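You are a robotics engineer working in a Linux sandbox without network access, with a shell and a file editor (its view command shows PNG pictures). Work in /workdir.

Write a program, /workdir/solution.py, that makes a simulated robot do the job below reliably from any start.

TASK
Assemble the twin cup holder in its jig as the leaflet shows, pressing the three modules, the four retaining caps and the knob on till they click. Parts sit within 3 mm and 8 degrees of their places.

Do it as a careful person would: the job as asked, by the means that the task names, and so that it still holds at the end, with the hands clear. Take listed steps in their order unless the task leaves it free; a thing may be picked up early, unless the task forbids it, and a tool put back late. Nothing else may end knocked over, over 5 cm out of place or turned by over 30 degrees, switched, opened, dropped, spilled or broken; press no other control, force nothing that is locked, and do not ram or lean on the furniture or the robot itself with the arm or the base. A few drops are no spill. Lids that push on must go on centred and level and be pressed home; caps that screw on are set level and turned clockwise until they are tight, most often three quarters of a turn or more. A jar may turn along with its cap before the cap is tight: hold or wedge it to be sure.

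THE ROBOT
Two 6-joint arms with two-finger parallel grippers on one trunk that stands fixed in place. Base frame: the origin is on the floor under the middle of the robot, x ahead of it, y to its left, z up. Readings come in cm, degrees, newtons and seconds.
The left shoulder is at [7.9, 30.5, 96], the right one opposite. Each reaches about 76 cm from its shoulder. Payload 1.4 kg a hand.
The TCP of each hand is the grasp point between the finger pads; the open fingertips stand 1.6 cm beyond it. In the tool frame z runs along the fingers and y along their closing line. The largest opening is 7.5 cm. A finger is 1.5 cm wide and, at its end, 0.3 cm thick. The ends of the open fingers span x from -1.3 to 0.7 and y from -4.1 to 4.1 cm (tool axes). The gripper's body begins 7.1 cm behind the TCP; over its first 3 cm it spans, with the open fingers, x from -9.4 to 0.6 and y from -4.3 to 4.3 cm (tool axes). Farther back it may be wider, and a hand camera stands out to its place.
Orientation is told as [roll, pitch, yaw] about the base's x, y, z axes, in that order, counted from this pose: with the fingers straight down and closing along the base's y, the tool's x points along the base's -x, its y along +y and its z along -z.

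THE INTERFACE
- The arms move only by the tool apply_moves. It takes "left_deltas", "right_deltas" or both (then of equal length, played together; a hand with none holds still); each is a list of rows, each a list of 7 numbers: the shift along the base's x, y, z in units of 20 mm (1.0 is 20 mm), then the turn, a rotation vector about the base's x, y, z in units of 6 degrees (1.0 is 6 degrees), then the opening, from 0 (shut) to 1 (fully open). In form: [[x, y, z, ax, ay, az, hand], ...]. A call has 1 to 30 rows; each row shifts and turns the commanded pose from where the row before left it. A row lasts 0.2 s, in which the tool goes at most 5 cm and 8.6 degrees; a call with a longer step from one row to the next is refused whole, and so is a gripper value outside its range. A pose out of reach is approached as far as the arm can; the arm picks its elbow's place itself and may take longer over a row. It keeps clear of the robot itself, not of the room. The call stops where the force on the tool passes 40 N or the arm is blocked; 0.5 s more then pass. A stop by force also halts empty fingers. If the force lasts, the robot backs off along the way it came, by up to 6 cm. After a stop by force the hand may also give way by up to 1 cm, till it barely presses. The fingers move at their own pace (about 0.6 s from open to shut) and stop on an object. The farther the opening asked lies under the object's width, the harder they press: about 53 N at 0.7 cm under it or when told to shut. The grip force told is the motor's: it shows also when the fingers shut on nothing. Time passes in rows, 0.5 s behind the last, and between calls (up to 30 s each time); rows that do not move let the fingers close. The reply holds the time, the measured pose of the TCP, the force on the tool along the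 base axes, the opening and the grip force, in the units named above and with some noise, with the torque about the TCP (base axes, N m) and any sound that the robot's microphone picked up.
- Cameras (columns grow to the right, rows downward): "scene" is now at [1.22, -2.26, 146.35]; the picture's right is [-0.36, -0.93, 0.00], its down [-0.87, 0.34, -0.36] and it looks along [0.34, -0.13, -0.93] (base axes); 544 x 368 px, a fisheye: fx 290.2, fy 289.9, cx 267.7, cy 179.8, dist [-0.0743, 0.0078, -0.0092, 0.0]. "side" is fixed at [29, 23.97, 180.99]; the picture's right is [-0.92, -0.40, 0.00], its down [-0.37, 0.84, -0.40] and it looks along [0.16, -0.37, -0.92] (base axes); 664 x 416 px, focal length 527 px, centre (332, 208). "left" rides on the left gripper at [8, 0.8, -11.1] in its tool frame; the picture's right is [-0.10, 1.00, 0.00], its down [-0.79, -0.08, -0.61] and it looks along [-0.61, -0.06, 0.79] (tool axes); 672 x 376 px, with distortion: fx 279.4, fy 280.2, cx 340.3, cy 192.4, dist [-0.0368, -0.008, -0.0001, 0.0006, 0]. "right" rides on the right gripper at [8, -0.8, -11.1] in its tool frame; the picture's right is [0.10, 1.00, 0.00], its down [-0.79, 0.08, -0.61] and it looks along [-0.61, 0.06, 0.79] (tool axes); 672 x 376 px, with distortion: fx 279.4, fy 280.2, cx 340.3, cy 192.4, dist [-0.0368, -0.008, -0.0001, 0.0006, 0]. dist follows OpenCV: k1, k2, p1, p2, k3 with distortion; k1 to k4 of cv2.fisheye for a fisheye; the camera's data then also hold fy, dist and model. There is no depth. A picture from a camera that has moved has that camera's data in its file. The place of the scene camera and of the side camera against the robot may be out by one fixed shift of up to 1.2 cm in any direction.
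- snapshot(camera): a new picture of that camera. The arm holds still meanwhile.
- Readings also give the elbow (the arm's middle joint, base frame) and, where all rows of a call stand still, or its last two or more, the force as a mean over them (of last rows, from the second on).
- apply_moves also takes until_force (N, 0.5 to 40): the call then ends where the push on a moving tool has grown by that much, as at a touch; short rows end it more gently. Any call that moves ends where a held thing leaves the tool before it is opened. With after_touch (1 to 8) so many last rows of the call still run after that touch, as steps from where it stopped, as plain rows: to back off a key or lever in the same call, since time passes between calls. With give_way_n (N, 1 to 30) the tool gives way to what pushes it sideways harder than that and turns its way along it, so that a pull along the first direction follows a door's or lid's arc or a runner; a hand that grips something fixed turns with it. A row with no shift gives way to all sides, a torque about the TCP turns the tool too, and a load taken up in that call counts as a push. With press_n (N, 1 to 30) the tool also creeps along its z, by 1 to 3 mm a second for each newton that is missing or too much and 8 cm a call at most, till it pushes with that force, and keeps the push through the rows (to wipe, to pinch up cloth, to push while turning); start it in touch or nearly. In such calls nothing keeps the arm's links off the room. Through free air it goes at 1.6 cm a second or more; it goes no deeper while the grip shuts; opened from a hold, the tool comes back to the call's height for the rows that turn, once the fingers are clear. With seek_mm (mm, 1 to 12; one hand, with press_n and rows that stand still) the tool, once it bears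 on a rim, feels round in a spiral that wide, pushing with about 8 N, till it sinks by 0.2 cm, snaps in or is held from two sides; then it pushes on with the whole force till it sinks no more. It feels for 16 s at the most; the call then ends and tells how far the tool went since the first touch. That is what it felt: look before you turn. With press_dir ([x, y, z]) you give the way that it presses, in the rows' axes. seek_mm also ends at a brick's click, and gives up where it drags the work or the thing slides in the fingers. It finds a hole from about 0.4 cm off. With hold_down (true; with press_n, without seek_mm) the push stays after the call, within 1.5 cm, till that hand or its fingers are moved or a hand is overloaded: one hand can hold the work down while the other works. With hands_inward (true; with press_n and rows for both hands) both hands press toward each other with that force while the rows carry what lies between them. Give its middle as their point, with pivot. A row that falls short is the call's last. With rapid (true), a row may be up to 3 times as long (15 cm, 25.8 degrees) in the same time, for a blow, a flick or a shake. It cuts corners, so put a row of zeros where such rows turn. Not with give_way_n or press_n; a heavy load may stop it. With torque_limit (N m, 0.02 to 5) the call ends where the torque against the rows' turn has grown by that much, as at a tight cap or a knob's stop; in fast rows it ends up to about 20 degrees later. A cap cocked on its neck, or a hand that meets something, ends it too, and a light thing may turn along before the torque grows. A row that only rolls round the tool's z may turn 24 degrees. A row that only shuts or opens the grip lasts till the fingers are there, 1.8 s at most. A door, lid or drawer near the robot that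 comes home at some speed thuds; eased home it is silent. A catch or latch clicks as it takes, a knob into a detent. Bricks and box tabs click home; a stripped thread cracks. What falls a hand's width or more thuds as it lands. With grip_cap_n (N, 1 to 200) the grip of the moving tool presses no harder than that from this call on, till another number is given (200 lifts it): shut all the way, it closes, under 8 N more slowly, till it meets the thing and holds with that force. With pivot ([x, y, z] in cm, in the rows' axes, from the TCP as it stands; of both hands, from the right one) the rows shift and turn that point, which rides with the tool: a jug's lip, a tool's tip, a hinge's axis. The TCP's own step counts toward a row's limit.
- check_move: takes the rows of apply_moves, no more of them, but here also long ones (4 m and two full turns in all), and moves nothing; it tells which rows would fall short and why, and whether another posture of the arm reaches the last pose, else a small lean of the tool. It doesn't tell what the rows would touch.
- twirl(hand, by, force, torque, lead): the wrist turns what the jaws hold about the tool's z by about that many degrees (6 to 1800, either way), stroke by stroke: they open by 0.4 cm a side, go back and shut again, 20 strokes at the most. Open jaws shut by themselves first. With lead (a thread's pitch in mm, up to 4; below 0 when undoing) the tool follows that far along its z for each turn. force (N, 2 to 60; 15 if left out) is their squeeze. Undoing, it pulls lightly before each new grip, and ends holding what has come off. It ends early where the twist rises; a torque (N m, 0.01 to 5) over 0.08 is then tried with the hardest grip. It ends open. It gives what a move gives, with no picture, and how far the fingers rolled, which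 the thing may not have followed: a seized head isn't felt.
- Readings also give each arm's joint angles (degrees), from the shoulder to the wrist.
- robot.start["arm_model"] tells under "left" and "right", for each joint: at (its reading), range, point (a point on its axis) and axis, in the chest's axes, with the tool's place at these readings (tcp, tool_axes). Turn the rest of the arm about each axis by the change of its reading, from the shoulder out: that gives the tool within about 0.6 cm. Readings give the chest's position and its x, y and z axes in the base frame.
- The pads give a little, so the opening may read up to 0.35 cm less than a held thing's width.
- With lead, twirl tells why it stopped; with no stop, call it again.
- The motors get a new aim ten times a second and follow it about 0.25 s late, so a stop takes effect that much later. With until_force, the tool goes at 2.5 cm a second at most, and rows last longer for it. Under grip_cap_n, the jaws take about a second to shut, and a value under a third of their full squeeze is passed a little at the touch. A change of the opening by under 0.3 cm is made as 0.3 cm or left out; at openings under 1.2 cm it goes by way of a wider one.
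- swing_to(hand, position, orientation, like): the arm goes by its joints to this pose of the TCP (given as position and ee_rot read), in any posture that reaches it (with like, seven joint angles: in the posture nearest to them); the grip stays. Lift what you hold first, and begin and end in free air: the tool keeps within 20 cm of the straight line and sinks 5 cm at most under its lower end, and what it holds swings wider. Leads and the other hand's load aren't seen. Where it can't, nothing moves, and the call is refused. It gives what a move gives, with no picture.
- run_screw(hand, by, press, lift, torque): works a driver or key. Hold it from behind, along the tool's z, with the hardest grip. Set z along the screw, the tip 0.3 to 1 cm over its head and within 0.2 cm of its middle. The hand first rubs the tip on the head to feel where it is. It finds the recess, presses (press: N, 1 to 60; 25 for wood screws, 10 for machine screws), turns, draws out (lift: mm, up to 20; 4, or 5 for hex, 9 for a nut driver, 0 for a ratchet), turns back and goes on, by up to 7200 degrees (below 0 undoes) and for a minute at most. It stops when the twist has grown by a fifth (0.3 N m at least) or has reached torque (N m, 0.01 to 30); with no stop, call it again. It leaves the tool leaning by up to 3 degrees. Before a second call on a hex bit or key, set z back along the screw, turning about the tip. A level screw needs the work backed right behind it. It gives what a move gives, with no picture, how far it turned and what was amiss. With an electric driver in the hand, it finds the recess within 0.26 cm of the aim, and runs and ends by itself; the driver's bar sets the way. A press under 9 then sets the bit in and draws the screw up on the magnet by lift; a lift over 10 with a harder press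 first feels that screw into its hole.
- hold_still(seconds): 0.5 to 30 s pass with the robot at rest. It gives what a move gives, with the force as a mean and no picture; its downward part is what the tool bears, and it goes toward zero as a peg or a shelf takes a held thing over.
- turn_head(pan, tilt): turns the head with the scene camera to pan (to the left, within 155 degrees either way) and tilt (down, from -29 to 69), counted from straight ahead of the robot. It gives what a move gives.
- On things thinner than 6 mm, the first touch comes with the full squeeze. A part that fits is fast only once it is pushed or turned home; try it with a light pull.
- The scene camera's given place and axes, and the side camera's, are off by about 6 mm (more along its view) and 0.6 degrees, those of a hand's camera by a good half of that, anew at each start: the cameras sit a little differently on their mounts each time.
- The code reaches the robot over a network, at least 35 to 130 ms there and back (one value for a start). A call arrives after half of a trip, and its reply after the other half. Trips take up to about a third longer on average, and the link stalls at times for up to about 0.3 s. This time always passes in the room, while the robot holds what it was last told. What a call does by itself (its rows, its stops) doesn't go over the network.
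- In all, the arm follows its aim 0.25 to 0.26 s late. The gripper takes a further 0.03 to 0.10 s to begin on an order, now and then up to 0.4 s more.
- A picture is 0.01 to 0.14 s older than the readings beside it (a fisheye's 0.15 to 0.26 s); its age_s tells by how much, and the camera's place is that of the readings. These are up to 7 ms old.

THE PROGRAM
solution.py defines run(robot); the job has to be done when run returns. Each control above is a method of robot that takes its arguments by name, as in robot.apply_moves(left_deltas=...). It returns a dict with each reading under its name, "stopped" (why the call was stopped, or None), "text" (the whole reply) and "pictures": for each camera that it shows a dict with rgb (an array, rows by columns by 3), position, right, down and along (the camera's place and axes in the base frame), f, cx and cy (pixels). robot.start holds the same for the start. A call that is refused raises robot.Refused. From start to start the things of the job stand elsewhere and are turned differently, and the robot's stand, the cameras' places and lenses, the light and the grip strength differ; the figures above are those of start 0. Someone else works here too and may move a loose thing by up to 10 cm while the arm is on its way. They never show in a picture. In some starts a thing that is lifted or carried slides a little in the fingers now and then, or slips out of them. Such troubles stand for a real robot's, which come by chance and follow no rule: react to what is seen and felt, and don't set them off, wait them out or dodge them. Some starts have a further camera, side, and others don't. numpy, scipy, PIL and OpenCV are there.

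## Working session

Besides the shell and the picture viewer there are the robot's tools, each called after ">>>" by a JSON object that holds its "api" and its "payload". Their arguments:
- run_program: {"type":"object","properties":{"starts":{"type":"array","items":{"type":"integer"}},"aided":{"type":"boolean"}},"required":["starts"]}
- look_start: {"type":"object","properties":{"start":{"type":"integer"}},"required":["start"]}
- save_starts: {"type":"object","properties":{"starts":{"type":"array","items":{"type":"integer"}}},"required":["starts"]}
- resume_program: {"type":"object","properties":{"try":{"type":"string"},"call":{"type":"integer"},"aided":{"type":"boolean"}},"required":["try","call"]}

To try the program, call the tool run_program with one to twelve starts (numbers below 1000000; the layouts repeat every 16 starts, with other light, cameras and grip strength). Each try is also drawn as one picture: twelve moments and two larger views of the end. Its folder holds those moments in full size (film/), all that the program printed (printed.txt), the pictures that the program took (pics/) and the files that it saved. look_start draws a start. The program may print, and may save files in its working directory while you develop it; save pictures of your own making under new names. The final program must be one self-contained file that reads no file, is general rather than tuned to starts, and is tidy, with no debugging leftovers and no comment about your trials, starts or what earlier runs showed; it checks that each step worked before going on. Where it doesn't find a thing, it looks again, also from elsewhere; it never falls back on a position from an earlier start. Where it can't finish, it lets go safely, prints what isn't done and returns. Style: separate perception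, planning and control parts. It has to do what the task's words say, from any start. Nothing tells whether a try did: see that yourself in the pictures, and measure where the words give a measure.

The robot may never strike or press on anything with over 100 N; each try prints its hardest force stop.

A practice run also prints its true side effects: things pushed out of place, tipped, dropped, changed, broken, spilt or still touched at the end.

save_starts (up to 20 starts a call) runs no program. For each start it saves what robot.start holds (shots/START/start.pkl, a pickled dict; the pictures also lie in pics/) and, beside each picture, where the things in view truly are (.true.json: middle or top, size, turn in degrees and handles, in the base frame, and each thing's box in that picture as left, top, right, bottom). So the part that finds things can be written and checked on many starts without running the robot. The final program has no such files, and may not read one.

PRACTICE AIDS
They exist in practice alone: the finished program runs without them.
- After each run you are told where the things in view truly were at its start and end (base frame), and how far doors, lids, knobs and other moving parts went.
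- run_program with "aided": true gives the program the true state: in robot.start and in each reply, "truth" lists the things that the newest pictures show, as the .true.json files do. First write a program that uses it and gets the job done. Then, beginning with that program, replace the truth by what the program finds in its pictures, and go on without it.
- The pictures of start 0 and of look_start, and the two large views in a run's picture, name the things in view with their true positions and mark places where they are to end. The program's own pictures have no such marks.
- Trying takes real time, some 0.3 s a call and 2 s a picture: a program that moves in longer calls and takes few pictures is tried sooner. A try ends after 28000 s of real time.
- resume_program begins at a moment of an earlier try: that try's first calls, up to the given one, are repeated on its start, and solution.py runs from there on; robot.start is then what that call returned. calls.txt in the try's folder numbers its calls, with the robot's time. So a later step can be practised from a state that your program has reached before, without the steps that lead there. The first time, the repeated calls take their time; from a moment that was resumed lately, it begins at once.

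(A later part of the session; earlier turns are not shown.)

```bash
cd /workdir/dev; cat src/60_clearance.py src/62_grasps.py src/63_drags.py
```

```text
# ======================================================================================
# Planning: clearance
# ======================================================================================

PARK = {hand: pose(attitude(0), (26, 33 * side, 99)) for hand, side in SIDE.items()}
NEVER = 1e3     # the cost of what can't be done


class Relief:
    """The heights of the things on and around the table, on a grid, widened by three margins."""

    LOW, CELL, SIZE = np.array([10.0, -75.0]), 0.125, np.array([680, 1080])
    TIGHT, NEAR, WIDE = range(3)

    def __init__(self, world, without=None):
        heights = np.full(self.SIZE, TABLE_Z - 0.1, np.float32)      # the soft arm may graze the table
        for *box, height in FURNITURE:
            corners = carry(world.housing, np.c_[rectangle(*box), np.zeros(4)])[:, :2]
            cv2.fillConvexPoly(heights, np.int32((corners - self.LOW) / self.CELL)[:, ::-1].copy(), TABLE_Z + height)
        for shape, where in world.bodies(without):
            points = carry(where, shape.skin)
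            np.maximum.at(heights, self._cells(points), points[:, 2].astype(np.float32))
        self.layers = [cv2.dilate(heights, np.ones((size, size), np.uint8)) for size in (3, 7, 17)]

    def _cells(self, points):
        cells = np.clip((points[..., :2] - self.LOW) / self.CELL, 0, self.SIZE - 1).astype(np.int32)
        return cells[..., 0], cells[..., 1]

    def height(self, points, layer):
        return self.layers[layer][self._cells(points)]

    def open_ground(self, points):
        """How far points lie from all that stands on the table; the holes in parts don't count as open."""
        _, labels, stats, _ = cv2.connectedComponentsWithStats(np.uint8(self.layers[self.TIGHT] < TABLE_Z + 0.1))
        free = (labels > 0) & (stats[labels, cv2.CC_STAT_AREA] * self.CELL ** 2 > 60)
        return cv2.distanceTransform(np.uint8(free), cv2.DIST_L2, 3)[self._cells(points)] * self.CELL

    def clearance(self, points, layer):
        """The least height of each cloud of points over the relief."""
        return (points[..., 2] - self.height(points, layer)).min(-1)


class Space:
    """Rates the poses of the hands by the arms' reach and by what stands in their way."""

    def __init__(self, world, calibrations, without=None):
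        self.relief, self.calibrations, self.failures = Relief(world, without), calibrations, world.failures

    def blind(self, tools, points):
        """Whether something stands between each tool's camera and its point."""
        eyes = carry(tools, camera_mount("left")[:3, 3] * (1, 0, 1))
        lines = points[..., None, :] + np.linspace(0.06, 1, 16)[:, None] * (eyes - points)[..., None, :]
        return self.relief.clearance(lines, Relief.NEAR) < 0

    def repeats(self, hand, tools):
        """How often something went wrong from about each pose."""
        return sum((norm(tools[:, :3, 3] - tool[:3, 3], axis=1) < 3.5) & ((tools[:, :3, :3] * tool[:3, :3]).sum((1, 2)) > 2.8)
                   for other, tool in self.failures if other == hand)

    def posture_cost(self, hand, tools):
        q = self.calibrations[hand].rough_readings(tools)
        room = np.minimum(q - JOINT_LOW, JOINT_HIGH - q) / (1, 1, 4.7, 1, 1, 1)
        cost = (np.maximum(12 - room, 0) ** 2).sum(-1) / 20
        return np.where(room.min(-1) > 4, cost, NEVER), q

    def body_points(self, hand, tools, q):
        """Points on the gripper's body, the camera and the wrist."""
        (_, _, _, centre), wrist, _ = links(hand, q + self.calibrations[hand].values[9:15])
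        wrist = pose(wrist, centre + self.calibrations[hand].values[:3])
        return np.concatenate([carry(tools, BODY_CLOUD), carry(wrist, WRIST_CLOUD)], -2)

    def body_cost(self, hand, tools, q, margin=0.7):
        points = self.body_points(hand, tools, q)
        free = self.relief.clearance(points, Relief.WIDE) - margin
        other = PARK[HANDS[1 - HANDS.index(hand)]][:2, 3]
        apart = norm(np.maximum((points[..., :2] - other) * (1, -SIDE[hand]) * (1, -1), 0), axis=-1).min(-1)
        return np.where((free > 0) & (apart > 18), np.maximum(1 - free, 0), NEVER)

    def finger_cost(self, tools, openings):
        points = finger_points(tools, openings)
        tight, near = (self.relief.clearance(points, layer) for layer in (Relief.TIGHT, Relief.NEAR))
        return np.where(tight > -0.06, 1.5 * (near < -0.06), NEVER)

    def cost(self, hand, tools, openings=None, lift=3.0):
        """The cost of each tool pose in a stack, reached from above; the fingers count if openings are given."""
        cost, q = self.posture_cost(hand, tools)
        live = np.flatnonzero(cost < NEVER)
        cost[live] = np.maximum(cost[live], self.posture_cost(hand, lifted(tools[live], lift))[0])
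        cost[live] += 4 * self.repeats(hand, tools[live])
        for chunk in np.array_split(live, len(live) // 2000 + 1):
            cost[chunk] += self.body_cost(hand, tools[chunk], q[chunk])
            if openings is not None:
                chunk = chunk[cost[chunk] < NEVER]
                cost[chunk] += self.finger_cost(tools[chunk], np.broadcast_to(openings, len(tools))[chunk])
        return cost


# ======================================================================================
# Planning: grasps and regrasps
# ======================================================================================

ANGLE_STEP = 5.0
OPENING_MARGIN, RELEASE_MARGIN = 1.2, 0.7
MOVE_COST = 5.0
HOVER = 4.5      # how far over a grasp the hand stops to look


class Grasps:
    """Tool poses in a part's frame: each of its grips, from either side, at every angle about the closing line."""

    def __init__(self, kind):
        angles = np.arange(0, 360, ANGLE_STEP)
        poses = []
        for grip, side in itertools.product(kind.grips, (1, -1)):
            ahead = unit(np.cross(side * grip.axis, X_AXIS if grip.axis[2] > 0.9 else -Z_AXIS))
            frame = np.array([ahead, side * grip.axis, np.cross(ahead, side * grip.axis)]).T
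            poses.append(pose(frame @ rot(1, angles), grip.point) @ shift(*-PAD))
        self.poses = np.concatenate(poses)
        self.widths, self.costs = (np.repeat(values, 2 * len(angles)) for values in
                                   zip(*((grip.width, grip.cost) for grip in kind.grips)))
        if kind.flat:
            self.poses[:, 2, 3] += 0.06 - finger_points(self.poses, self.widths)[..., 2].min(1)
        free = kind.shape.distance(finger_points(self.poses, self.widths + 0.4)).min(1)
        self.costs = self.costs + NEVER * (free < -0.03)

    @staticmethod
    def turned(values, steps):
        """For each grasp, the value of the grasp that lies so many angle steps on."""
        count = round(360 / ANGLE_STEP)
        by_angle = values.reshape(*values.shape[:-1], values.shape[-1] // count, count)
        return np.roll(by_angle, -steps, -1).reshape(values.shape)


GRASPS = {kind: Grasps(kind) for kind in KINDS.values()}


@dataclass
class Move:
    """One pick and place: the tool's pose in the part's frame, and the pose that the part is brought to."""
    hand: str
    grasp: np.ndarray
    width: float
    goal: np.ndarray
    cost: float
    place: int = None       # the index of the place in the housing; None for a stop on the table
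    release: float = 0.0    # how far above its place it has to be let go
    drag: np.ndarray = None     # the fingers' way, if they don't grip the part but draw it over the table
    hooked: bool = False        # whether they draw it by a hole rather than by friction


def pinched(held, grasp):
    """A part's pose in the tool frame once the closing jaws have centred it and turned it into line."""
    pinch, axis = carry(inverse(held), PAD), grasp[:3, 1]
    pinch = pinch - axis * ((pinch - carry(grasp, PAD)) @ axis)
    swing = np.cross(held[:3, :3] @ axis, Y_AXIS)
    axes = turn(unit(swing) * np.arcsin(norm(swing)) / DEG) @ held[:3, :3]
    return pose(axes, PAD - axes @ pinch)


def lean_of(tools):
    return np.arccos(np.clip(-tools[..., 2, 2], -1, 1)) / DEG


class Router:
    """Finds the cheapest way for a part into the housing, with stops on the table to take it anew."""

    TILTS = (0, 1, -1, 2, -2)       # angle steps by which a part may lean when it is set down

    def __init__(self, kind, space, world):
        self.kind, self.space, self.world, self.grasps = kind, space, world, GRASPS[kind]

    def _rate(self, poses, margin, extra):
        """Costs by part pose, hand and grasp, and for each the best of the part's like turns.

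        The fingers count if it is given by what margin they open.
        """
        turns, grasps, costs = self.kind.symmetries, self.grasps.poses, self.grasps.costs
        total = np.full((len(poses), len(HANDS), len(grasps), len(turns)), NEVER, np.float32)
        ups = np.einsum("sj,kji->ski", poses[:, 2, :3], turns[:, :3, :3])
        level = np.abs(ups @ grasps[:, :3, 1].T) < 0.4
        s, k, g = np.nonzero(level & (ups @ grasps[:, :3, 2].T < -0.4) & (costs < NEVER))
        parts = (poses[:, None] @ turns)[s, k]
        tools = parts @ grasps[g]
        for h, hand in enumerate(HANDS):
            cost = self.space.cost(hand, tools, margin and self.grasps.widths[g] + margin) + costs[g]
            cost[cost < NEVER] += extra(hand, tools[cost < NEVER], parts[cost < NEVER])
            total[s, h, g, k] = cost
        return total.min(-1), total.argmin(-1)

    def _on_table(self, poses, alone=False):
        def extra(_hand, tools, _parts):
            lowest = carry(tools, FINGER_CLOUD[:10] * (1, 0, 1))[..., 2].min(-1)
            blind = self.space.blind(lifted(tools, HOVER), carry(tools, PAD))
            return (lean_of(tools) / 60) ** 2 + 5 * blind + NEVER * (alone & (lowest < TABLE_Z - 0.06))
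        return self._rate(poses, None if alone else OPENING_MARGIN, extra)

    def _fitting(self, start):
        """The best cost of fitting the part by hand and grasp, and a function that gives that move."""
        grasps, heights = self.grasps, np.arange(0, self.kind.spare + 0.01, 0.5)
        options = list(itertools.product(self.world.free_places(self.kind), heights))
        poses = np.array([self.world.housing @ lifted(self.kind.places[place], height) for place, height in options])

        def extra(hand, tools, parts):
            tilted = [self.space.posture_cost(hand, parts @ self.kind.tilted(signs) @ inverse(parts) @ tools)[0]
                      for signs in self.kind.corners]
            upright = ((lean_of(tools) - 12) / 8.5) ** 2 + (np.maximum(tools[:, 2, 0] * 10, 0) / 4) ** 2
            bend = self.space.posture_cost(hand, tools)[1][:, 2] - ELBOW_STRAIGHT
            return upright + np.min(tilted or [0], axis=0) + (np.maximum(45 - bend, 0) / 6) ** 2

        cost, turns = self._rate(poses, RELEASE_MARGIN, extra)
        cost += (0.6 * np.array(options)[:, 1] + 0.1 * norm(poses[:, :2, 3] - start[:2, 3], axis=1))[:, None, None]
        best = cost.argmin(0)

        def move(h, g, grasp, total):
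            place, height = options[best[h, g]]
            goal = self.world.housing @ self.kind.places[place] @ self.kind.symmetries[turns[best[h, g], h, g]]
            return Move(HANDS[h], grasp, grasps.widths[g], goal @ grasps.poses[g] @ inverse(grasp), total, place, height)
        return cost.min(0), move

    def _stops(self, rests):
        """Poses at which the part can be set down, on a few free spots that suit the one hand, the other or both."""
        kind, relief = self.kind, self.space.relief
        grid = np.stack(np.meshgrid(np.arange(28, 66, 1.0), np.arange(-55, 40, 1.0), [0.0]), -1).reshape(-1, 3)
        width = np.ptp(kind.shape.vertices[:, 1]) / 2 if kind.shape.radius > 3 else kind.shape.radius
        spare = np.minimum(relief.open_ground(grid), self.world.room(grid) - 0.5) - width
        grid, spare, spots = grid[spare > 1.1], spare[spare > 1.1], []
        left, right = (np.abs(norm(grid[:, :2] - BASE[hand][:2], axis=1) - 40) for hand in HANDS)
        merit = 1.5 * np.minimum(spare, 3.5) - np.abs(grid[:, 1] - self.world.housing[1, 3]) / 15
        for strain in (np.maximum(left, right), left, right) * 3 if len(grid) else ():
            apart = np.min([norm(grid - spot, axis=1) for spot in spots], axis=0) if spots else 0
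            spots.append(grid[np.argmax(merit - strain / 2 + np.minimum(apart, 8))])
        poses = [kind.lying(rest, kind.yaws(rest, 15.0), spot) for rest in rests for spot in spots]
        poses = np.concatenate(poses) if poses else np.zeros((0, 4, 4))
        points = carry(poses, kind.shape.skin[::7])
        inside = self.world.room(points.reshape(-1, 3)).reshape(points.shape[:2]) > 1.2
        return poses[(inside & (relief.height(points, Relief.WIDE) < TABLE_Z + 0.1)).all(1)]

    def _via_stops(self, start, fitting):
        """Stops on the table, and by stop, hand and grasp the cost of going on by way of it."""
        grasps, kind = self.grasps, self.kind
        rest = int(np.argmin([start[2, :3] @ down for down in kind.downs]))
        sideways = [k for k, down in enumerate(kind.downs) if not down[2]][:1] * bool(kind.downs[rest][2] > 0)
        stops = self._stops({0, rest, *sideways})
        taking, turns = self._on_table(stops, alone=True)
        tilts = self.TILTS if len(kind.downs) > 1 else self.TILTS[:1]
        setting = np.array([Grasps.turned(taking, tilt) + 0.4 * tilt ** 2 for tilt in tilts])
        tilt, setting = np.array(tilts)[setting.argmin(0)], setting.min(0)
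        onward = fitting
        for _ in range(4):
            via = MOVE_COST + setting + (taking + onward).min((1, 2), keepdims=True, initial=NEVER)
            onward = np.minimum(fitting, via.min(0, initial=NEVER))

        def move(h, g, grasp, total):
            s = via[:, h, g].argmin()
            like = Grasps.turned(np.arange(len(grasps.poses)), tilt[s, h, g])[g]
            tool = stops[s] @ kind.symmetries[turns[s, h, like]] @ grasps.poses[like]
            goal = tool @ inverse(grasp)
            goal = lifted(goal, TABLE_Z - carry(goal, kind.shape.vertices)[:, 2].min())
            return Move(HANDS[h], grasp, grasps.widths[g], goal, total)
        return via.min(0, initial=NEVER), move

    def ease(self, poses):
        """For each pose, the cost of the best grasp of the part there."""
        return self._on_table(poses)[0].min((1, 2))

    def first_move(self, start):
        """The first move of the best way from a pose to one of the free places."""
        grasps = self.grasps
        taking, turns = (values[0] for values in self._on_table(start[None]))
        ways = [self._fitting(start)]
        if (taking + ways[0][0]).min() > taking.min() + ways[0][0].min() + MOVE_COST:
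            ways.append(self._via_stops(start, ways[0][0]))
        onward, move = min(ways, key=lambda way: (taking + way[0]).min())
        h, g = np.unravel_index((taking + onward).argmin(), taking.shape)
        return move(h, g, self.kind.symmetries[turns[h, g]] @ grasps.poses[g], (taking + onward)[h, g])


# ======================================================================================
# Planning: drawing a part over the table to where it can be gripped
# ======================================================================================

DRAG_COST = 30.0
SHIFT_COST = {True: 5.0, False: 25.0}       # for flat parts, and for those that may tip over
FLANK_SLOPE = 0.2


def plan_drag(space, part):
    """The best move that draws a part nearer. The hand lies on its side, which is how it reaches farthest."""
    kind = part.kind
    skin = carry(part.pose, kind.shape.skin)
    top = skin[skin[:, 2] > skin[:, 2].max() - 0.1]
    leans, rolls, beyond, openings = (grid.ravel() for grid in np.meshgrid(
        np.arange(50, 76, 2.5), (-90, 90), (1.2, 0.8, 0.4, 0.0, -0.4), (0.0, 3.5, MAX_OPENING)))
    moves = []
    for hand, swerve, length in itertools.product(HANDS, np.arange(-40, 41, 10), (9.0, 6.0)):
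        away = part.middle - BASE[hand]
        yaw = np.arctan2(away[1], away[0]) / DEG + swerve
        away = rot(2, yaw) @ X_AXIS
        along, across, _ = ((top - top.mean(0)) @ rot(2, yaw)).T
        edge = top.mean(0) + away * (along[np.abs(across) < 0.4].min() + 1.0 if kind.flat else along.max())
        axes = attitude(yaw, leans) @ rot(2, rolls)
        tips = TIP + np.outer(-np.sign(axes[:, 2, 1]) * (openings / 2 + 0.3), Y_AXIS) - 0.3 * X_AXIS
        tools = pose(axes, edge + np.outer(beyond, away) - np.outer(FLANK_SLOPE * np.maximum(beyond, 0), Z_AXIS)
                     - (axes @ tips[..., None])[..., 0])
        way = np.outer(np.linspace(0, length, 5), -away)
        cost = np.max([space.cost(hand, shift(*step) @ tools, openings) for step in way], 0)
        cost += 2 * (1.2 - beyond) + (leans - 50) / 10 + (9 - length) + (swerve / 30) ** 2
        cost += 15 * (space.relief.height(skin[::5] + way[:, None], Relief.NEAR).max() > TABLE_Z + 0.1)
        body = carry(lifted(tools, TABLE_Z - edge[2]), BODY_CLOUD) + way[:, None, None]     # if the fingers slip off
        cost += 8 * (space.relief.height(body, Relief.WIDE) > np.maximum(body[..., 2], TABLE_Z)).any((0, 2))
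        best = cost.argmin()
        moves.append(Move(hand, inverse(part.pose) @ tools[best], openings[best], shift(*way[-1]) @ part.pose,
                          DRAG_COST + cost[best], drag=way[-1]))
    return min(moves, key=lambda move: move.cost)


def draw_point(part, way):
    """Where shut fingers can draw a part along from: in a hole that lies in line with that way, else on its top."""
    line = part.middle + np.outer(np.arange(0, part.kind.shape.radius, 0.1), way)
    free = part.kind.shape.distance(carry(inverse(part.pose), line))
    hole = np.flatnonzero(free[:np.flatnonzero(np.r_[True, free < 0]).max()] > 1.0)
    if len(hole):
        return np.r_[line[hole[-1], :2], TABLE_Z], 1.0
    skin = carry(part.pose, part.kind.shape.skin)
    return skin[skin[:, 2] > skin[:, 2].max() - 0.1].mean(0), 0.0


def plan_shift(router, part):
    """The best move that draws a part along with shut fingers to where it is easier to grip, or None."""
    space, kind = router.space, part.kind
    swerves, leans, rolls = (grid.ravel() for grid in np.meshgrid(
        np.arange(-40, 41, 20), np.arange(0, 61, 7.5), np.arange(-90, 91, 30)))
    skin, moves = carry(part.pose, kind.shape.skin[::5]), []
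    for angle, hand in itertools.product(np.arange(0, 360, 90 if kind.name == "bezel" else 45), HANDS):
        way = rot(2, angle + heading(part.pose) * kind.flat) @ X_AXIS
        point, slack = draw_point(part, way)
        away = point - BASE[hand]
        axes = attitude(np.arctan2(away[1], away[0]) / DEG + swerves, leans) @ rot(2, rolls)
        tools = pose(axes, point - axes @ TIP)
        tools[:, 2, 3] += point[2] - finger_points(tools, np.zeros(len(tools)))[..., 2].min(1)
        free = kind.shape.distance(finger_points(inverse(part.pose) @ tools, np.zeros(len(tools)))).min(1)
        cost = space.cost(hand, tools, 0.0) + (leans / 30) ** 2 + NEVER * (free < 0.3 * slack - 0.1)
        for length in (1.5, 3.0, 4.5, 6.0, 7.5, 9.0):
            cost = np.maximum(cost, space.cost(hand, shift(*way * (length + slack)) @ tools, 0.0))
            heights = space.relief.height(skin + way * length, Relief.TIGHT)
            if cost.min() >= NEVER or heights.max() > TABLE_Z + 0.1 or router.world.room(skin + way * length).min() < 1:
                break
            moves.append(Move(hand, inverse(part.pose) @ tools[cost.argmin()], 0.0, shift(*way * length) @ part.pose,
                              cost.min() + 0.2 * length + 4 * (not slack), drag=way * (length + slack),
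                              hooked=bool(slack)))
    if not moves:
        return None
    goals = np.array([move.goal for move in moves])
    shorts = np.array([shift(*-0.8 * unit(move.drag)) @ move.goal for move in moves])
    ease = np.minimum(router.ease(goals), NEVER) + np.minimum(router.ease(shorts), 30) / 4
    best = min(zip(moves, ease), key=lambda option: option[0].cost + option[1])[0]
    best.cost += SHIFT_COST[kind.flat] + router.first_move(best.goal).cost
    return best


def plan_move(space, world, part):
    """The next move on a part's best way into the housing."""
    router = Router(part.kind, space, world)
    moves = [router.first_move(part.pose)]
    if moves[0].cost > SHIFT_COST[part.kind.flat] + 12 and not part.aloft:
        moves.append(plan_shift(router, part))
    if moves[0].cost > DRAG_COST and min(norm(part.middle[:2] - BASE[hand][:2]) for hand in HANDS) > 58:
        moves.append(plan_drag(space, part))
    return min(filter(None, moves), key=lambda move: move.cost)
```

```bash
cd /workdir/dev; cat src/20_shapes.py | sed -n 60,176p; cat ed.py; grep -h " poke " ../runs/02*/out.txt | cut -c1-120 | head -40
```

```text
            places = np.arange(self.spacing / 2, ends[-1], self.spacing)
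            for place, k in zip(places, np.searchsorted(ends, places)):
                along = unit(np.r_[sides[k], 0])
                yield np.r_[loop[k] + sides[k], 0] - along * (ends[k] - place), along, np.cross(along, Z_AXIS)

    def _heights(self):
        low = self.low + self.bevel
        count = max(1, round((self.high - low) / self.spacing))
        return low + (np.arange(count) + 0.5) / count * (self.high - low)

    def _placed(self, rows, vectors):
        rows = np.array(rows, float)
        rows[:, :3 * vectors] = (rows[:, :3 * vectors].reshape(-1, 3) @ self.frame[:3, :3].T).reshape(len(rows), -1)
        rows[:, :3] += self.frame[:3, 3]
        return rows

    def edges(self):
        """Rows of point, tangent, the normals of the two faces that meet there, and 1 if the edge is round."""
        rows = []
        for point, along, out in self._rim():
            under = unit(out - Z_AXIS) if self.bevel else -Z_AXIS
            rows.append(np.r_[point + self.high * Z_AXIS, along, out, Z_AXIS, 0])
            rows.append(np.r_[point + (self.low + self.bevel) * Z_AXIS, along, out, under, 0])
            if self.bevel:
                rows.append(np.r_[point + self.low * Z_AXIS - self.bevel * out, along, under, -Z_AXIS, 0])
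        for loop in self.loops:
            outs = np.cross(unit(np.c_[np.roll(loop, -1, 0) - loop, np.zeros(len(loop))]), Z_AXIS)
            for k, point in enumerate(loop):
                smooth = outs[k] @ outs[k - 1] > 0.8
                rows += [np.r_[point, z, Z_AXIS, outs[k], outs[k - 1], smooth] for z in self._heights()]
        return self._placed(rows, 4)

    def skin(self):
        """Rows of point and normal, spread over the faces."""
        rows = [np.r_[point + z * Z_AXIS, out] for point, _, out in self._rim() for z in self._heights()]
        low, high = self.loops[0].min(0), self.loops[0].max(0)
        lines = [np.linspace(a, b, 2 * max(1, round((b - a) / self.spacing)) + 1)[1::2] for a, b in zip(low, high)]
        grid = np.stack(np.meshgrid(*lines), -1).reshape(-1, 2)
        rows += [[*place, z, 0, 0, up] for place in grid[self._flat_distance(grid) < -0.05]
                 for z, up in ((self.high, 1), (self.low, -1))]
        return self._placed(rows, 2)

    def vertices(self):
        return carry(self.frame, np.vstack([np.c_[self.loops[0], np.full(len(self.loops[0]), z)]
                                            for z in (self.low, self.high)]))


class Shape:
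    """A rigid body made of prisms, with the edges and the coloured skin that a camera can see of it."""

    def __init__(self, *prisms):
        self.prisms = prisms
        self.vertices = np.vstack([p.vertices() for p in prisms])
        self.centre = (self.vertices.min(0) + self.vertices.max(0)) / 2
        self.radius = norm(self.vertices - self.centre, axis=1).max()
        skins = [p.skin() for p in prisms]
        rows, colours = np.vstack(skins), np.repeat([p.colour for p in prisms], [len(s) for s in skins])
        outer = self.distance(rows[:, :3] + 0.04 * rows[:, 3:]) > 0.02
        self.skin, self.skin_normals, self.colours = rows[outer, :3], rows[outer, 3:], colours[outer]
        self._sample()

    def _sample(self):
        rows = np.vstack([p.edges() for p in self.prisms])
        # Edges that lie within the body or in a flat part of its skin don't show.
        first, second = rows[:, 6:9], rows[:, 9:12]
        probes = [rows[:, :3] + 0.06 * unit(v) for v in (first + second, first - second, second - first)]
        buried = np.array([self.distance(p) < 0 for p in probes])
        sharp = (first * second).sum(1) < 0.5
        rows = rows[~buried[0] & ((buried[1] == buried[2]) | ~sharp)]
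        self.points, self.tangents = rows[:, :3], rows[:, 3:6]
        self.normals, self.round = rows[:, 6:12].reshape(-1, 2, 3), rows[:, 12] > 0

    def distance(self, points):
        return np.min([p.distance(points) for p in self.prisms], axis=0)

    def edges_at(self, where, index):
        """Some of its edge points and their tangents, with the body at a pose."""
        return carry(where, self.points[index]), self.tangents[index] @ where[:3, :3].T

    def hides(self, points, eye):
        """Which of the points the body hides from the eye (all in the shape's frame)."""
        rays = unit(eye - points)
        middle = ((self.centre - points) * rays).sum(1)
        chord = self.radius ** 2 - (norm(self.centre - points, axis=1) ** 2 - middle ** 2)
        near = np.flatnonzero((chord > 0) & (middle > -self.radius))
        hidden = np.zeros(len(points), bool)
        travelled = np.maximum(middle[near] - np.sqrt(chord[near]), 0.08)
        end = middle[near] + np.sqrt(chord[near])
        for _ in range(40):
            if not len(near):
                break
            free = self.distance(points[near] + rays[near] * travelled[:, None])
            hidden[near] = free < -0.02
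            travelled = travelled + np.maximum(free, 0.06)
            going = ~hidden[near] & (travelled < end)
            near, travelled, end = near[going], travelled[going], end[going]
        return hidden

    def seen_edges(self, eye):
        """Indices of the edge points that show from the eye."""
        facing = (self.normals * unit(eye - self.points)[:, None]).sum(2) > 0
        index = np.flatnonzero(np.where(self.round, facing[:, 0] != facing[:, 1], facing.any(1)))
        return index[~self.hides(self.points[index], eye)]


class Stencil(Shape):
    """A body that is matched in pictures by the upper rims of its first prism alone."""

    def _sample(self):
        rows = self.prisms[0].edges()
        rows = rows[rows[:, 11] > 0.9]
        self.points, self.tangents = rows[:, :3], rows[:, 3:6]

    def seen_edges(self, eye):
        return np.arange(len(self.points))


import glob
def path(f): return glob.glob('/workdir/dev/src/'+f+'*')[0]
def sub(f,old,new):
    s=open(path(f)).read()
    if old not in s: print('MISSING',f,old[:70]); return
    open(path(f),'w').write(s.replace(old,new,1))
def between(f,a,b,new):
    s=open(path(f)).read()
    try: i=s.index(a); j=s.index(b,i) if b else len(s)
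    except ValueError: print('MISSING',f,a[:50],b and b[:40]); return
    open(path(f),'w').write(s[:i]+new+s[j:])
799  poke right 3.60 20.00 [-.03 .17 .64]
971  poke right 1.34 15.00 [.09 -.34 .61]
1062  poke right .57 12.50 [.22 -.20 .57]
751  poke right 3.85 20.00 [.40 -.06 .59]
879  poke right 1.39 17.50 [-.03 -.13 1.16]
968  poke right .59 15.00 [.13 -.34 .48]
726  poke right 2.44 17.50 [-.05 .15 .52]
863  poke right .81 15.00 [.01 -.38 .55]
1001  poke right .40 12.50 [.14 -.24 .49]
728  poke right 3.94 20.00 [-.27 .05 .65]
853  poke right 1.35 15.00 [.18 -.23 1.06]
968  poke right .43 10.00 [.23 -.26 .48]
926  poke right 2.32 20.00 [-.06 .15 .57]
1022  poke right .74 15.00 [-.15 .14 .70]
1128  poke right .49 12.50 [.03 -.33 .55]
372  poke right .22 7.50 [-1.85 .28 -.10]
824  poke right 1.98 15.00 [.32 .20 1.06]
900  poke right .44 10.00 [.15 -.29 .94]
1023  poke right .15 7.50 [.02 -.47 .57]
802  poke right 2.17 17.50 [-.21 -.02 .66]
917  poke right .69 12.50 [-.02 -.30 1.18]
1048  poke right .40 12.50 [.11 -.42 .53]
414  poke right 1.32 15.00 [.22 .01 .58]
213  poke right .28 10.00 [.25 -.29 -.50]
241  poke right .28 10.00 [.08 -.37 -.43]
```

```bash
cd /workdir/dev; cat src/64_paths.py src/66_views.py; ls ../runs | tail -20; du -sh ../runs; df -h /workdir | tail -1
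```

```text
# ======================================================================================
# Planning: paths
# ======================================================================================

def straight(start, end, spacing=1.0):
    """Poses along a straight way, without its start."""
    step = gap(end, start)
    count = int(max(norm(step[:3]), norm(step[3:]) / 3) / spacing) + 1
    return np.array([nudge(start, step * k / count) for k in range(1, count + 1)])


def transit(space, hand, start, end, opening, load=np.zeros((0, 3))):
    """Joint waypoints between two tool poses: up, across at the least safe height, and down.

    The load is a cloud of points in the tool frame.
    """
    calibration = space.calibrations[hand]
    cloud = np.vstack([finger_points(np.eye(4), opening), load])

    def upward(tool, height):
        tools = np.array([tool, *straight(tool, lifted(tool, max(height - tool[2, 3], 0)), 2.0)])
        return within_limits(calibration.readings(tools))

    azimuths = [calibration.readings(tool)[0] for tool in (start, end)]
    stops = [[]] + [[np.r_[azimuth, 10, 100, 70, 0, 0]] for azimuth in (np.mean(azimuths), *azimuths)]
    ways = []
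    for height, via in itertools.product(min(start[2, 3], end[2, 3]) + np.arange(0, 22, 2.0), stops):
        up, down = upward(start, height), upward(end, height)[::-1]
        corners = [up[-1], *via, down[0]]
        across = np.concatenate([np.linspace(a, b, int(np.abs(b - a).max() / 1.5) + 3)
                                 for a, b in zip(corners, corners[1:])])
        tools = calibration.rough_tools(across)
        points = np.concatenate([carry(tools, cloud), space.body_points(hand, tools, across)], -2)
        wanted = min(2.2 + 0.1 * np.ptp(cloud, axis=0).max() * bool(len(load)), 0.5 + norm(np.ptp(tools[:, :3, 3], axis=0)) / 4)
        shortfall = np.maximum(wanted - space.relief.clearance(points, Relief.WIDE), 0).sum()
        ways.append((shortfall, [*up[1:], *via, *down]))
        if not shortfall:
            break
    return min(ways, key=lambda way: way[0])[1]


# ======================================================================================
# Planning: where to look and press from
# ======================================================================================

def viewpoint(space, hand, point, distance, bearing=0.0, lean=0.0):
    """The cost and the tool pose of the best view of a point, with the camera about so far from it.

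    The bearing is the wanted direction of the view, counted from the line between the arm and the point.
    """
    away = point - BASE[hand]
    bearings, leans, distances = (grid.ravel() for grid in np.meshgrid(
        np.arange(-110, 111, 10), np.arange(-20, 51, 5), distance * np.array([1, 1.2, 1.45])))
    axes = attitude(np.arctan2(away[1], away[0]) / DEG + bearings, leans)
    camera = space.calibrations[hand].camera()
    target = camera[:3, 3] + np.outer(distances, unit(camera[:3, 2] - 0.12 * camera[:3, 1]))
    tools = pose(axes, point - (axes @ target[..., None])[..., 0])
    cost = space.cost(hand, tools, lift=0.0) + ((bearings - bearing) / 25) ** 2 + ((leans - lean) / 14) ** 2
    cost += 8 * (distances / distance - 1) + 10 * space.blind(tools, point + 0.5 * Z_AXIS)
    cost += NEVER * (space.relief.clearance(finger_points(tools, MAX_OPENING), Relief.WIDE) < 1.5)
    return cost.min(), tools[cost.argmin()]


def plan_poke(space, hand, point, opening):
    """The cost and the tool pose of the best way to press down on a point; the wrist should bear little of it."""
    away = point - BASE[hand]
    bearings, leans = (grid.ravel() for grid in np.meshgrid(np.arange(-120, 121, 10), np.arange(5, 41, 2.5)))
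    axes = attitude(np.arctan2(away[1], away[0]) / DEG + bearings, leans)
    tools = pose(axes, point - axes @ TIP_EDGE)
    q = np.nan_to_num(space.calibrations[hand].rough_readings(tools))
    wrist = torques_for(hand, q, 30 * Z_AXIS, carry(forward(hand, q), TIP_EDGE)[:, None])[:, 3:] / STIFFNESS[3:]
    cost = space.cost(hand, tools, opening) + (norm(wrist, axis=1) / 5) ** 2 + (leans / 20) ** 2
    return cost.min(), tools[cost.argmin()]


def plan_sounding(space, hold, goal, level):
    """A pose near its goal at which a held part would rest flat on a surface of that level, or None."""
    shape = hold.part.kind.shape
    offsets = np.vstack([circle(radius, step=30) for radius in (0.6, 0.9, 1.6, 2.0, 2.5, 3.2, 4.0)])
    poses = pose(goal[:3, :3], np.c_[goal[:2, 3] + offsets, np.full(len(offsets), level)])
    under = carry(poses, shape.skin[shape.skin[:, 2] < 0.01])
    borne = (np.abs(space.relief.height(under, Relief.TIGHT) - level) < 0.05).mean(1)
    cost = space.finger_cost(poses @ inverse(hold.pose), np.full(len(poses), hold.width)) + norm(offsets, axis=1)
    cost += NEVER * ((borne < 0.35) | (space.relief.clearance(under, Relief.NEAR) < -0.05))
    cost += 3 * (space.relief.clearance(under, Relief.WIDE) < -0.05)
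    return poses[cost.argmin()] if cost.min() < NEVER else None


019_start4
019_start6
019_start9
020_start17
020_start18
020_start19
020_start20
020_start21
020_start22
020_start25
020_start27
021_start17
021_start18
021_start19
021_start20
021_start21
021_start22
021_start23
021_start25
021_start27
5.6G	../runs
/dev/vda        252G  7.7G   74G  10% /
```

```bash
cd /workdir/runs; for s in 17 18 19 20 23 25 27; do echo "== $s"; awk '/DROPPED/{f=1;n=0} f&&/cand|DROPPED|DONE|IMPASSE|locate aloft/{if(n<9||/DONE|IMPASSE/)print; n++} /DONE|IMPASSE/{f=0}' 021_start$s/out.txt | cut -c1-130; done
```

```text
== 17
252 DROPPED bezel
267   cand bezel .73 1.00 [1.72 .68 2.87] False
288   locate aloft bezel #54 .76 [-.06 .01 -.06 -.01 -.87 -.06]
312 DONE bezel
== 18
== 19
117 DROPPED mat
130   cand mat .40 1.00 [-6.54 -.07 -2.17] False
130   cand mat .34 1.00 [-8.89 -.21 -4.42] False
191   cand mat .92 1.00 [-31.93 -12.11 -5.49] True
203   cand mat .43 1.00 [-6.88 .02 -2.48] False
256   cand mat .94 1.00 [-31.96 -12.30 -5.44] True
270   cand mat .40 1.00 [-6.51 -.17 -2.04] False
365 DONE mat
421 DROPPED grip finger
434   cand grip finger .90 1.00 [-4.19 -5.44 1.10] False
434   cand grip finger .35 1.00 [-5.30 -4.00 -.41] False
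455   locate aloft grip finger #92 .83 [.06 .13 -.26 -.16 .41 -1.39]
470   locate aloft grip finger #94 .49 [.19 .07 .04 -2.18 -2.60 -1.50]
483   cand grip finger .88 1.00 [-4.33 -5.36 1.08] False
501   locate aloft grip finger #99 .89 [-.02 -.27 .60 -.70 -2.14 -.75]
533 DONE grip finger
557 DROPPED grip finger
575   cand grip finger .30 1.00 [6.18 -4.25 1.27] True
593   cand grip finger .73 .47 [-16.89 -.00 -5.25] False
666 DONE grip finger
== 20
182 DROPPED lamp
196   cand lamp .92 1.00 [.24 -.93 1.46] False
196   cand lamp .19 1.00 [-4.10 -.19 -3.55] False
206   locate aloft lamp #35 1.00 [-.01 .02 -.07 -.32 .11 1.11]
364   cand lamp .91 1.00 [-.21 .70 .42] False
364   cand lamp .15 1.00 [-3.62 .84 -2.65] False
373   locate aloft lamp #83 .98 [-.45 -.33 .27 .04 -.60 2.52]
421 DONE lamp
478 DROPPED ring
491   cand ring .94 1.00 [-5.97 -1.50 .80] False
491   cand ring .38 1.00 [-3.18 7.71 -.26] False
491   cand ring .37 1.00 [2.32 -3.87 -.11] False
491   cand ring .35 1.00 [4.69 -.20 .65] False
491   cand ring .34 1.00 [.91 13.73 1.60] False
491   cand ring .33 1.00 [15.78 9.44 -.69] False
515   locate aloft ring #109 .88 [-.00 -.02 -.01 .25 -.45 1.59]
545 DONE ring
== 23
162 DROPPED charger
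176   cand charger .65 1.00 [.35 -4.51 -.94] False
176   cand charger .40 1.00 [.10 -5.76 2.62] False
176   cand charger .40 1.00 [-4.77 1.02 2.06] False
176   cand charger .40 1.00 [5.55 -3.37 2.36] False
176   cand charger .39 1.00 [3.57 -.87 2.14] False
176   cand charger .25 1.00 [-7.64 .18 1.26] False
176   cand charger .20 1.00 [10.12 9.94 .91] False
176   cand charger .18 1.00 [9.16 7.50 1.81] False
259 DONE charger
== 25
182 DROPPED cap
197   cand cap .67 1.00 [5.64 -2.48 -3.30] False
197   cand cap .65 1.00 [6.42 -5.11 1.87] True
197   cand cap .62 1.00 [-.60 -11.63 .88] False
197   cand cap .61 1.00 [-3.65 1.27 -3.41] False
197   cand cap .60 1.00 [10.75 -4.95 2.01] True
197   cand cap .58 1.00 [5.31 .45 2.28] False
197   cand cap .58 1.00 [.51 -3.77 2.63] False
197   cand cap .57 1.00 [9.13 -.15 -3.29] False
197 IMPASSE a cap does not get into the housing (a cap lies out of reach)
== 27
```

```bash
cd /workdir/dev; cat vf.py rec.py dv.py; ls ../runs/021_start25 | head -30; sed -n 1,58p src/20_shapes.py
```

```text
"""python vf.py RUN idx,idx,... [half] [nomarks]: crops of the fits noted in a run"""
from dv import *
def fits(run):
    out=[]; last=None
    for n,kw,r,t in rec.load('/workdir/runs/'+run):
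        if n=='snapshot': last=r['pictures'][kw['camera']]
        if n=='note:fit':
            p=Picture(last,kw['pose']); p.covered=np.unpackbits(kw['covered'])[:p.covered.size].reshape(p.covered.shape); out.append((kw,p))
    return out
def shape(n): return HOUSING if n=='H' else KINDS[n].shape
def view(kw,p,half=None,size=330,mk=True,text=''):
    B=[(shape(n),w) for n,w in kw['bodies']]; s,w=B[0]
    M=[marks(p,a,b,c,[x for x in B if x[0] is not a]) for (a,b),c in zip(B,[(255,0,255),(0,255,0),(0,255,255)]*3)] if mk else []
    return upright(p,carry(w,s.centre),half or s.radius*1.3+1,size,M,text+kw['what'],up=(0,0,1) if abs(unit(w[:3,3]-p.pose[:3,3])[2])<.97 else -p.pose[:3,1])
if __name__=='__main__':
    ims=[]
    for spec in sys.argv[1].split('+'):
        run,idx=spec.split(':'); F=fits(run)
        for i in (range(len(F)) if idx=='all' else map(int,idx.split(','))): ims.append(view(*F[i],float(sys.argv[2]) if len(sys.argv)>2 and float(sys.argv[2]) else None,int(sys.argv[4]) if len(sys.argv)>4 else 330,len(sys.argv)<4 or sys.argv[3]=='1',f'{i} '))
    save(tiles(ims,min(len(ims),4 if len(ims)<13 else 6)))
"""Development wrapper: records every call and reply to log.pkl."""
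import pickle, time, atexit
class Rec:
    def __init__(s, robot):
        s._r=robot; s.start=robot.start; s.Refused=robot.Refused; s.log=[('start',{},robot.start,0.0)]; s.t0=time.time()
        s.f=open('log.pkl','wb'); pickle.dump(s.log[0],s.f); s.n=0; s.t=0
        import dbg; dbg.ROBOT[0]=s
    def __getattr__(s,name):
        fn=getattr(s._r,name)
        def call(**kw):
            s.n+=1
            r=fn(**kw)
            q=dict(r); s.t=r.get('t',s.t)
            pickle.dump((name,kw,q,time.time()-s.t0),s.f); s.f.flush()
            return r
        return call
    def note(s,tag,**kw):
        pickle.dump(('note:'+tag,kw,{},time.time()-s.t0),s.f); s.f.flush()
def load(path):
    out=[]
    with open(path+'/log.pkl','rb') as f:
        while True:
            try: out.append(pickle.load(f))
            except (EOFError,pickle.UnpicklingError): return out
"""Development helpers."""
import sys; sys.path.insert(0,'/workdir/dev')
from lib import *
from shots import shots
import rec, pickle, time
np.set_printoptions(precision=2,suppress=True,linewidth=170)
def gam(im,g=0.6): return (255*(im/255.)**g).astype('u1')
def save(im,f='/tmp/a.png'): cv2.imwrite(f,np.ascontiguousarray(im[...,::-1]))
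def told(r,h): return pose(Rotation.from_euler('xyz',r[h+'_ee_rot'],degrees=True).as_matrix()@FINGERS_DOWN,r[h+'_position'])
def tiles(ims,cols):
    ims=list(ims)
    while len(ims)%cols: ims.append(ims[0]*0)
    return np.vstack([np.hstack(ims[i:i+cols]) for i in range(0,len(ims),cols)])
def crop(pic,centre,half,size=300,marks=(),text='',g=.7):
    """zoomed crop round a 3-D point; marks: list of (points3d, colour)"""
    c=pic.project(np.array(centre,float)); w=half*280/norm(centre-pic.pose[:3,3]); k=size/(2*w)
    M=np.array([[k,0,size/2-k*c[0]],[0,k,size/2-k*c[1]]]); im=cv2.warpAffine(gam(pic.rgb,g),M,(size,size),flags=cv2.INTER_CUBIC)
    for P,col in marks:
        if len(P):
            for u in pic.project(P)@M[:,:2].T+M[:,2]:
                if np.abs(u).max()<5000: cv2.circle(im,(int(u[0]*8),int(u[1]*8)),8,col,-1,cv2.LINE_AA,3)
    for i,t in enumerate(text.split('\n')): cv2.putText(im,t,(3,12+13*i),0,.42,(255,255,0),1,cv2.LINE_AA)
    return im
def marks(pic,shape,where,col=(255,0,255),others=()): return (carry(where,shape.points[edges_in_view(pic,shape,where,others)]),col)
def upright(pic,centre,half,size=300,marks=(),text='',g=.7,up=(0,0,1),gain=1.):
    """virtual pinhole view aimed at a 3-D point, with 'up' upward"""
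    centre=np.array(centre,float); e=pic.pose[:3,3]; z=unit(centre-e); x=unit(np.cross(z,up)); y=np.cross(z,x); d=norm(centre-e)
    u=(np.arange(size)-size/2+.5)/size*2*half; P=centre+u[None,:,None]*x+u[:,None,None]*y
    im=gam(np.clip(pic.sample(pic.rgb,pic.project(P),cv2.INTER_CUBIC)*gain,0,255),g)
    for Q,col in marks:
        if len(Q):
            v=np.asarray(Q)-e; v=np.c_[v@x,v@y]/(v@z)[:,None]*d/half*size/2+size/2-.5
            for w in v:
                if np.abs(w).max()<5000: cv2.circle(im,(int(w[0]*8),int(w[1]*8)),7,col,-1,cv2.LINE_AA,3)
    for i,t in enumerate(text.split('\n')): cv2.putText(im,t,(3,12+13*i),0,.42,(255,255,0),1,cv2.LINE_AA)
    return im
def escore(pic,shape,where,others=(),cap=.08,mean=False):
    i=edges_in_view(pic,shape,where,others)
    if len(i)<2: return 0.
    px,n=pic.normals(carry(where,shape.points[i]),shape.tangents[i]@where[:3,:3].T)
    o,s,l=pic.edge_strength(px,n,1); v=np.sqrt(np.minimum(s[:,len(o)//2]/l.mean(1),3*cap)/cap)
    return v.mean() if mean else v.sum()
def scan(make,P,views,keys,span,n=9,rounds=2,refit=None,mean=True):
    P=dict(P)
    for r in range(rounds):
        for k in keys:
            sp=(span[k] if isinstance(span,dict) else span)/(1+r); xs=P[k]+np.linspace(-sp,sp,n); sc=[]
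            for x in xs:
                sh=make({**P,k:x}); sc.append(sum(escore(p,sh,w,mean=mean) for p,w in views))
            sc=np.array(sc); j=int(np.clip(sc.argmax(),1,n-2)); c=np.polyfit(xs[j-1:j+2]-xs[j],sc[j-1:j+2],2)
            P[k]=float(xs[j]+np.clip(-c[1]/2/min(c[0],-1e-9),-sp/4,sp/4))
        if refit: views=refit(make(P),views)
        print({k:round(v,3) for k,v in P.items()},flush=True)
    return P,views
MASK=np.zeros((376,672),'u1')
cv2.fillPoly(MASK,[np.array([[120,305],[160,245],[262,148],[276,150],[264,300],[345,296],[345,335],[405,335],[408,165],[422,162],[545,300],[480,376],[130,376]])],1)
def load_views(run):
    """pictures of a data run with their readings; housing pose"""
    L=rec.load('/workdir/runs/'+run); H=[kw['H'] for n,kw,r,t in L if n=='note:H'][0]; start=L[0][2]
    return [s for s in shots(run)],H,start
def calibrate(run,h,verbose=False):
    S,H,start=load_views(run); S=[s for s in S if s['cam']==h]
    cal=Calibration(h,fit_camera_mount(Picture(start['pictures'][h]),camera_mount(h),7.5)); out=[]
    for s in S:
        n=s['note']; p=Picture(s['pic'],n['tool']@cal.mount); p.cover_hand(n['tool'],n['width']); f=fit_housing(p,H,.5 if len(out)>2 else 1.5)
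        s['p']=p; s['f']=f; s['ok']=f.support>.75 and f.count>200
        if s['ok']:
            e=gap(cal.tool(n['q'],n['trend']),H@inverse(f.pose)@p.pose@inverse(cal.camera())); cal.learn(n['q'],n['trend'],p,f,H); s['pred']=e; out.append(s)
    for s in S:
        n=s['note']; s['model']=cal.tool(n['q'],n['trend'])@cal.camera()
        if s['ok']: s['true']=H@inverse(s['f'].pose)@s['p'].pose; s['res']=gap(s['model']@inverse(cal.camera()),s['true']@inverse(cal.camera()))
    return cal,S,H,start
def kind_of(n):
    for k in ('knob','mat','ring','finger','bezel','charger','lamp','dimmer','cap'):
        if k in n: return 'grip finger' if k=='finger' else k
def pic_of(v,key='pose'):
    p=Picture(v['pic'],v[key]); p.cover_hand(v[key]@inverse(v['model'])@v['tool'],v['width']); return p
def plot(series,xr,yr,size=(260,240),title=''):
    """series: list of (x,y,colour[,line])"""
    w,h=size; im=np.full((h,w,3),255,'u1'); X=lambda x:(np.asarray(x)-xr[0])/(xr[1]-xr[0])*w; Y=lambda y:h-(np.asarray(y)-yr[0])/(yr[1]-yr[0])*h
    for r,f,vert in ((xr,X,1),(yr,Y,0)):
        st=10**np.floor(np.log10((r[1]-r[0])/2.5)); st*=5 if (r[1]-r[0])/st>20 else 2 if (r[1]-r[0])/st>10 else 1
        for v in np.arange(np.ceil(r[0]/st)*st,r[1],st):
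            c=int(f(v)); col=(120,)*3 if abs(v)<1e-9 else (220,)*3
            cv2.line(im,(c,0),(c,h),col) if vert else cv2.line(im,(0,c),(w,c),col)
            cv2.putText(im,f'{v:.3g}' if abs(v)>1e-9 else '0',(c+1,h-3) if vert else (1,c-1),0,.3,(0,0,0),1,cv2.LINE_AA)
    for s in series:
        P=np.c_[X(s[0]),Y(s[1])].clip(-1000,3000)
        if len(s)>3: cv2.polylines(im,[np.int32(P*8)],False,s[2],1,cv2.LINE_AA,3)
        for p in P: cv2.circle(im,(int(p[0]*8),int(p[1]*8)),14,s[2],-1,cv2.LINE_AA,3)
    cv2.putText(im,title,(25,12),0,.42,(0,0,0),1,cv2.LINE_AA); cv2.rectangle(im,(0,0),(w-1,h-1),(0,0,0)); return im
def state(path):
    S=pickle.load(open('/workdir/runs/'+path,'rb')); w=World(S['H']); w.parts=[Part(KINDS[n],p,c,pl) for n,p,c,pl in S['parts']]; C={}
    w.failures=S.get('failures',[])
    for h,(d,c) in S['arms'].items(): C[h]=Calibration.__new__(Calibration); C[h].__dict__.update(c)
    return w,C
def truth_at(run,t):
    out={}
    for n,kw,r,_ in rec.load('/workdir/runs/'+run):
        if r.get('t',0)>t: break
        if r.get('truth'): out=r['truth']
    return out
calls.txt
film
film.png
log.pkl
out.txt
pics
printed.txt
solution.py
state_110.pkl
state_50.pkl
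state_82.pkl
# ======================================================================================
# Models: shapes
# ======================================================================================

def rectangle(x0, x1, y0, y1):
    return np.array([(x0, y0), (x1, y0), (x1, y1), (x0, y1)], float)


def arc(radius, start, end, centre=(0, 0), step=7.5):
    angles = np.linspace(start, end, int(np.ceil(abs(end - start) / step)) + 1) * DEG
    return np.c_[np.cos(angles), np.sin(angles)] * radius + centre


def circle(radius, centre=(0, 0), step=7.5):
    return arc(radius, 0, 360, centre, step)[:-1]


def rounded(half_x, half_y, radius):
    corners = [(1, 1), (-1, 1), (-1, -1), (1, -1)]
    return np.vstack([arc(radius, 90 * k, 90 * k + 90, (u * (half_x - radius), v * (half_y - radius)), 15)
                      for k, (u, v) in enumerate(corners)])


class Prism:
    """An outline with holes (all counter-clockwise), drawn out along z from low to high.

    Its lower rim may be bevelled. The frame places it in the shape that it belongs to.
    """

    def __init__(self, outline, low, high, colour, holes=(), frame=None, bevel=0.0, spacing=0.2):
        self.loops = [np.asarray(outline, float)] + [np.asarray(h, float)[::-1] for h in holes]
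        self.low, self.high, self.colour, self.bevel, self.spacing = low, high, colour, bevel, spacing
        self.frame = np.eye(4) if frame is None else frame
        self.corner = self.loops[0].min(0) - 1.0
        size = self.loops[0].max(0) + 1.0 - self.corner
        self.cell = max(size.max() / 900, 0.015)
        solid = np.zeros((size[::-1] / self.cell).astype(int) + 1, np.uint8)
        cv2.fillPoly(solid, [np.int32((loop - self.corner) / self.cell * 16) for loop in self.loops], 1, shift=4)
        outside, inside = (cv2.distanceTransform(m, cv2.DIST_L2, 5) for m in (1 - solid, solid))
        self.field = (outside - inside + solid) * self.cell

    def _flat_distance(self, places):
        cells = (places - self.corner) / self.cell
        inner = np.clip(cells, 0, np.array(self.field.shape[::-1]) - 1)
        index = (inner + 0.5).astype(int)
        return self.field[index[..., 1], index[..., 0]] + norm(cells - inner, axis=-1) * self.cell

    def distance(self, points):
        """Signed distance of points (in the shape's frame) from the prism."""
        local = (points - self.frame[:3, 3]) @ self.frame[:3, :3]
        flat, below = self._flat_distance(local[..., :2]), self.low - local[..., 2]
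        found = np.maximum(flat, np.maximum(below, local[..., 2] - self.high))
        return np.maximum(found, (flat + below + self.bevel) * 0.707) if self.bevel else found

    def _rim(self):
        """Points along the outline and the holes, with the direction and the outward normal there."""
        for loop in self.loops:
            sides = np.roll(loop, -1, 0) - loop
```

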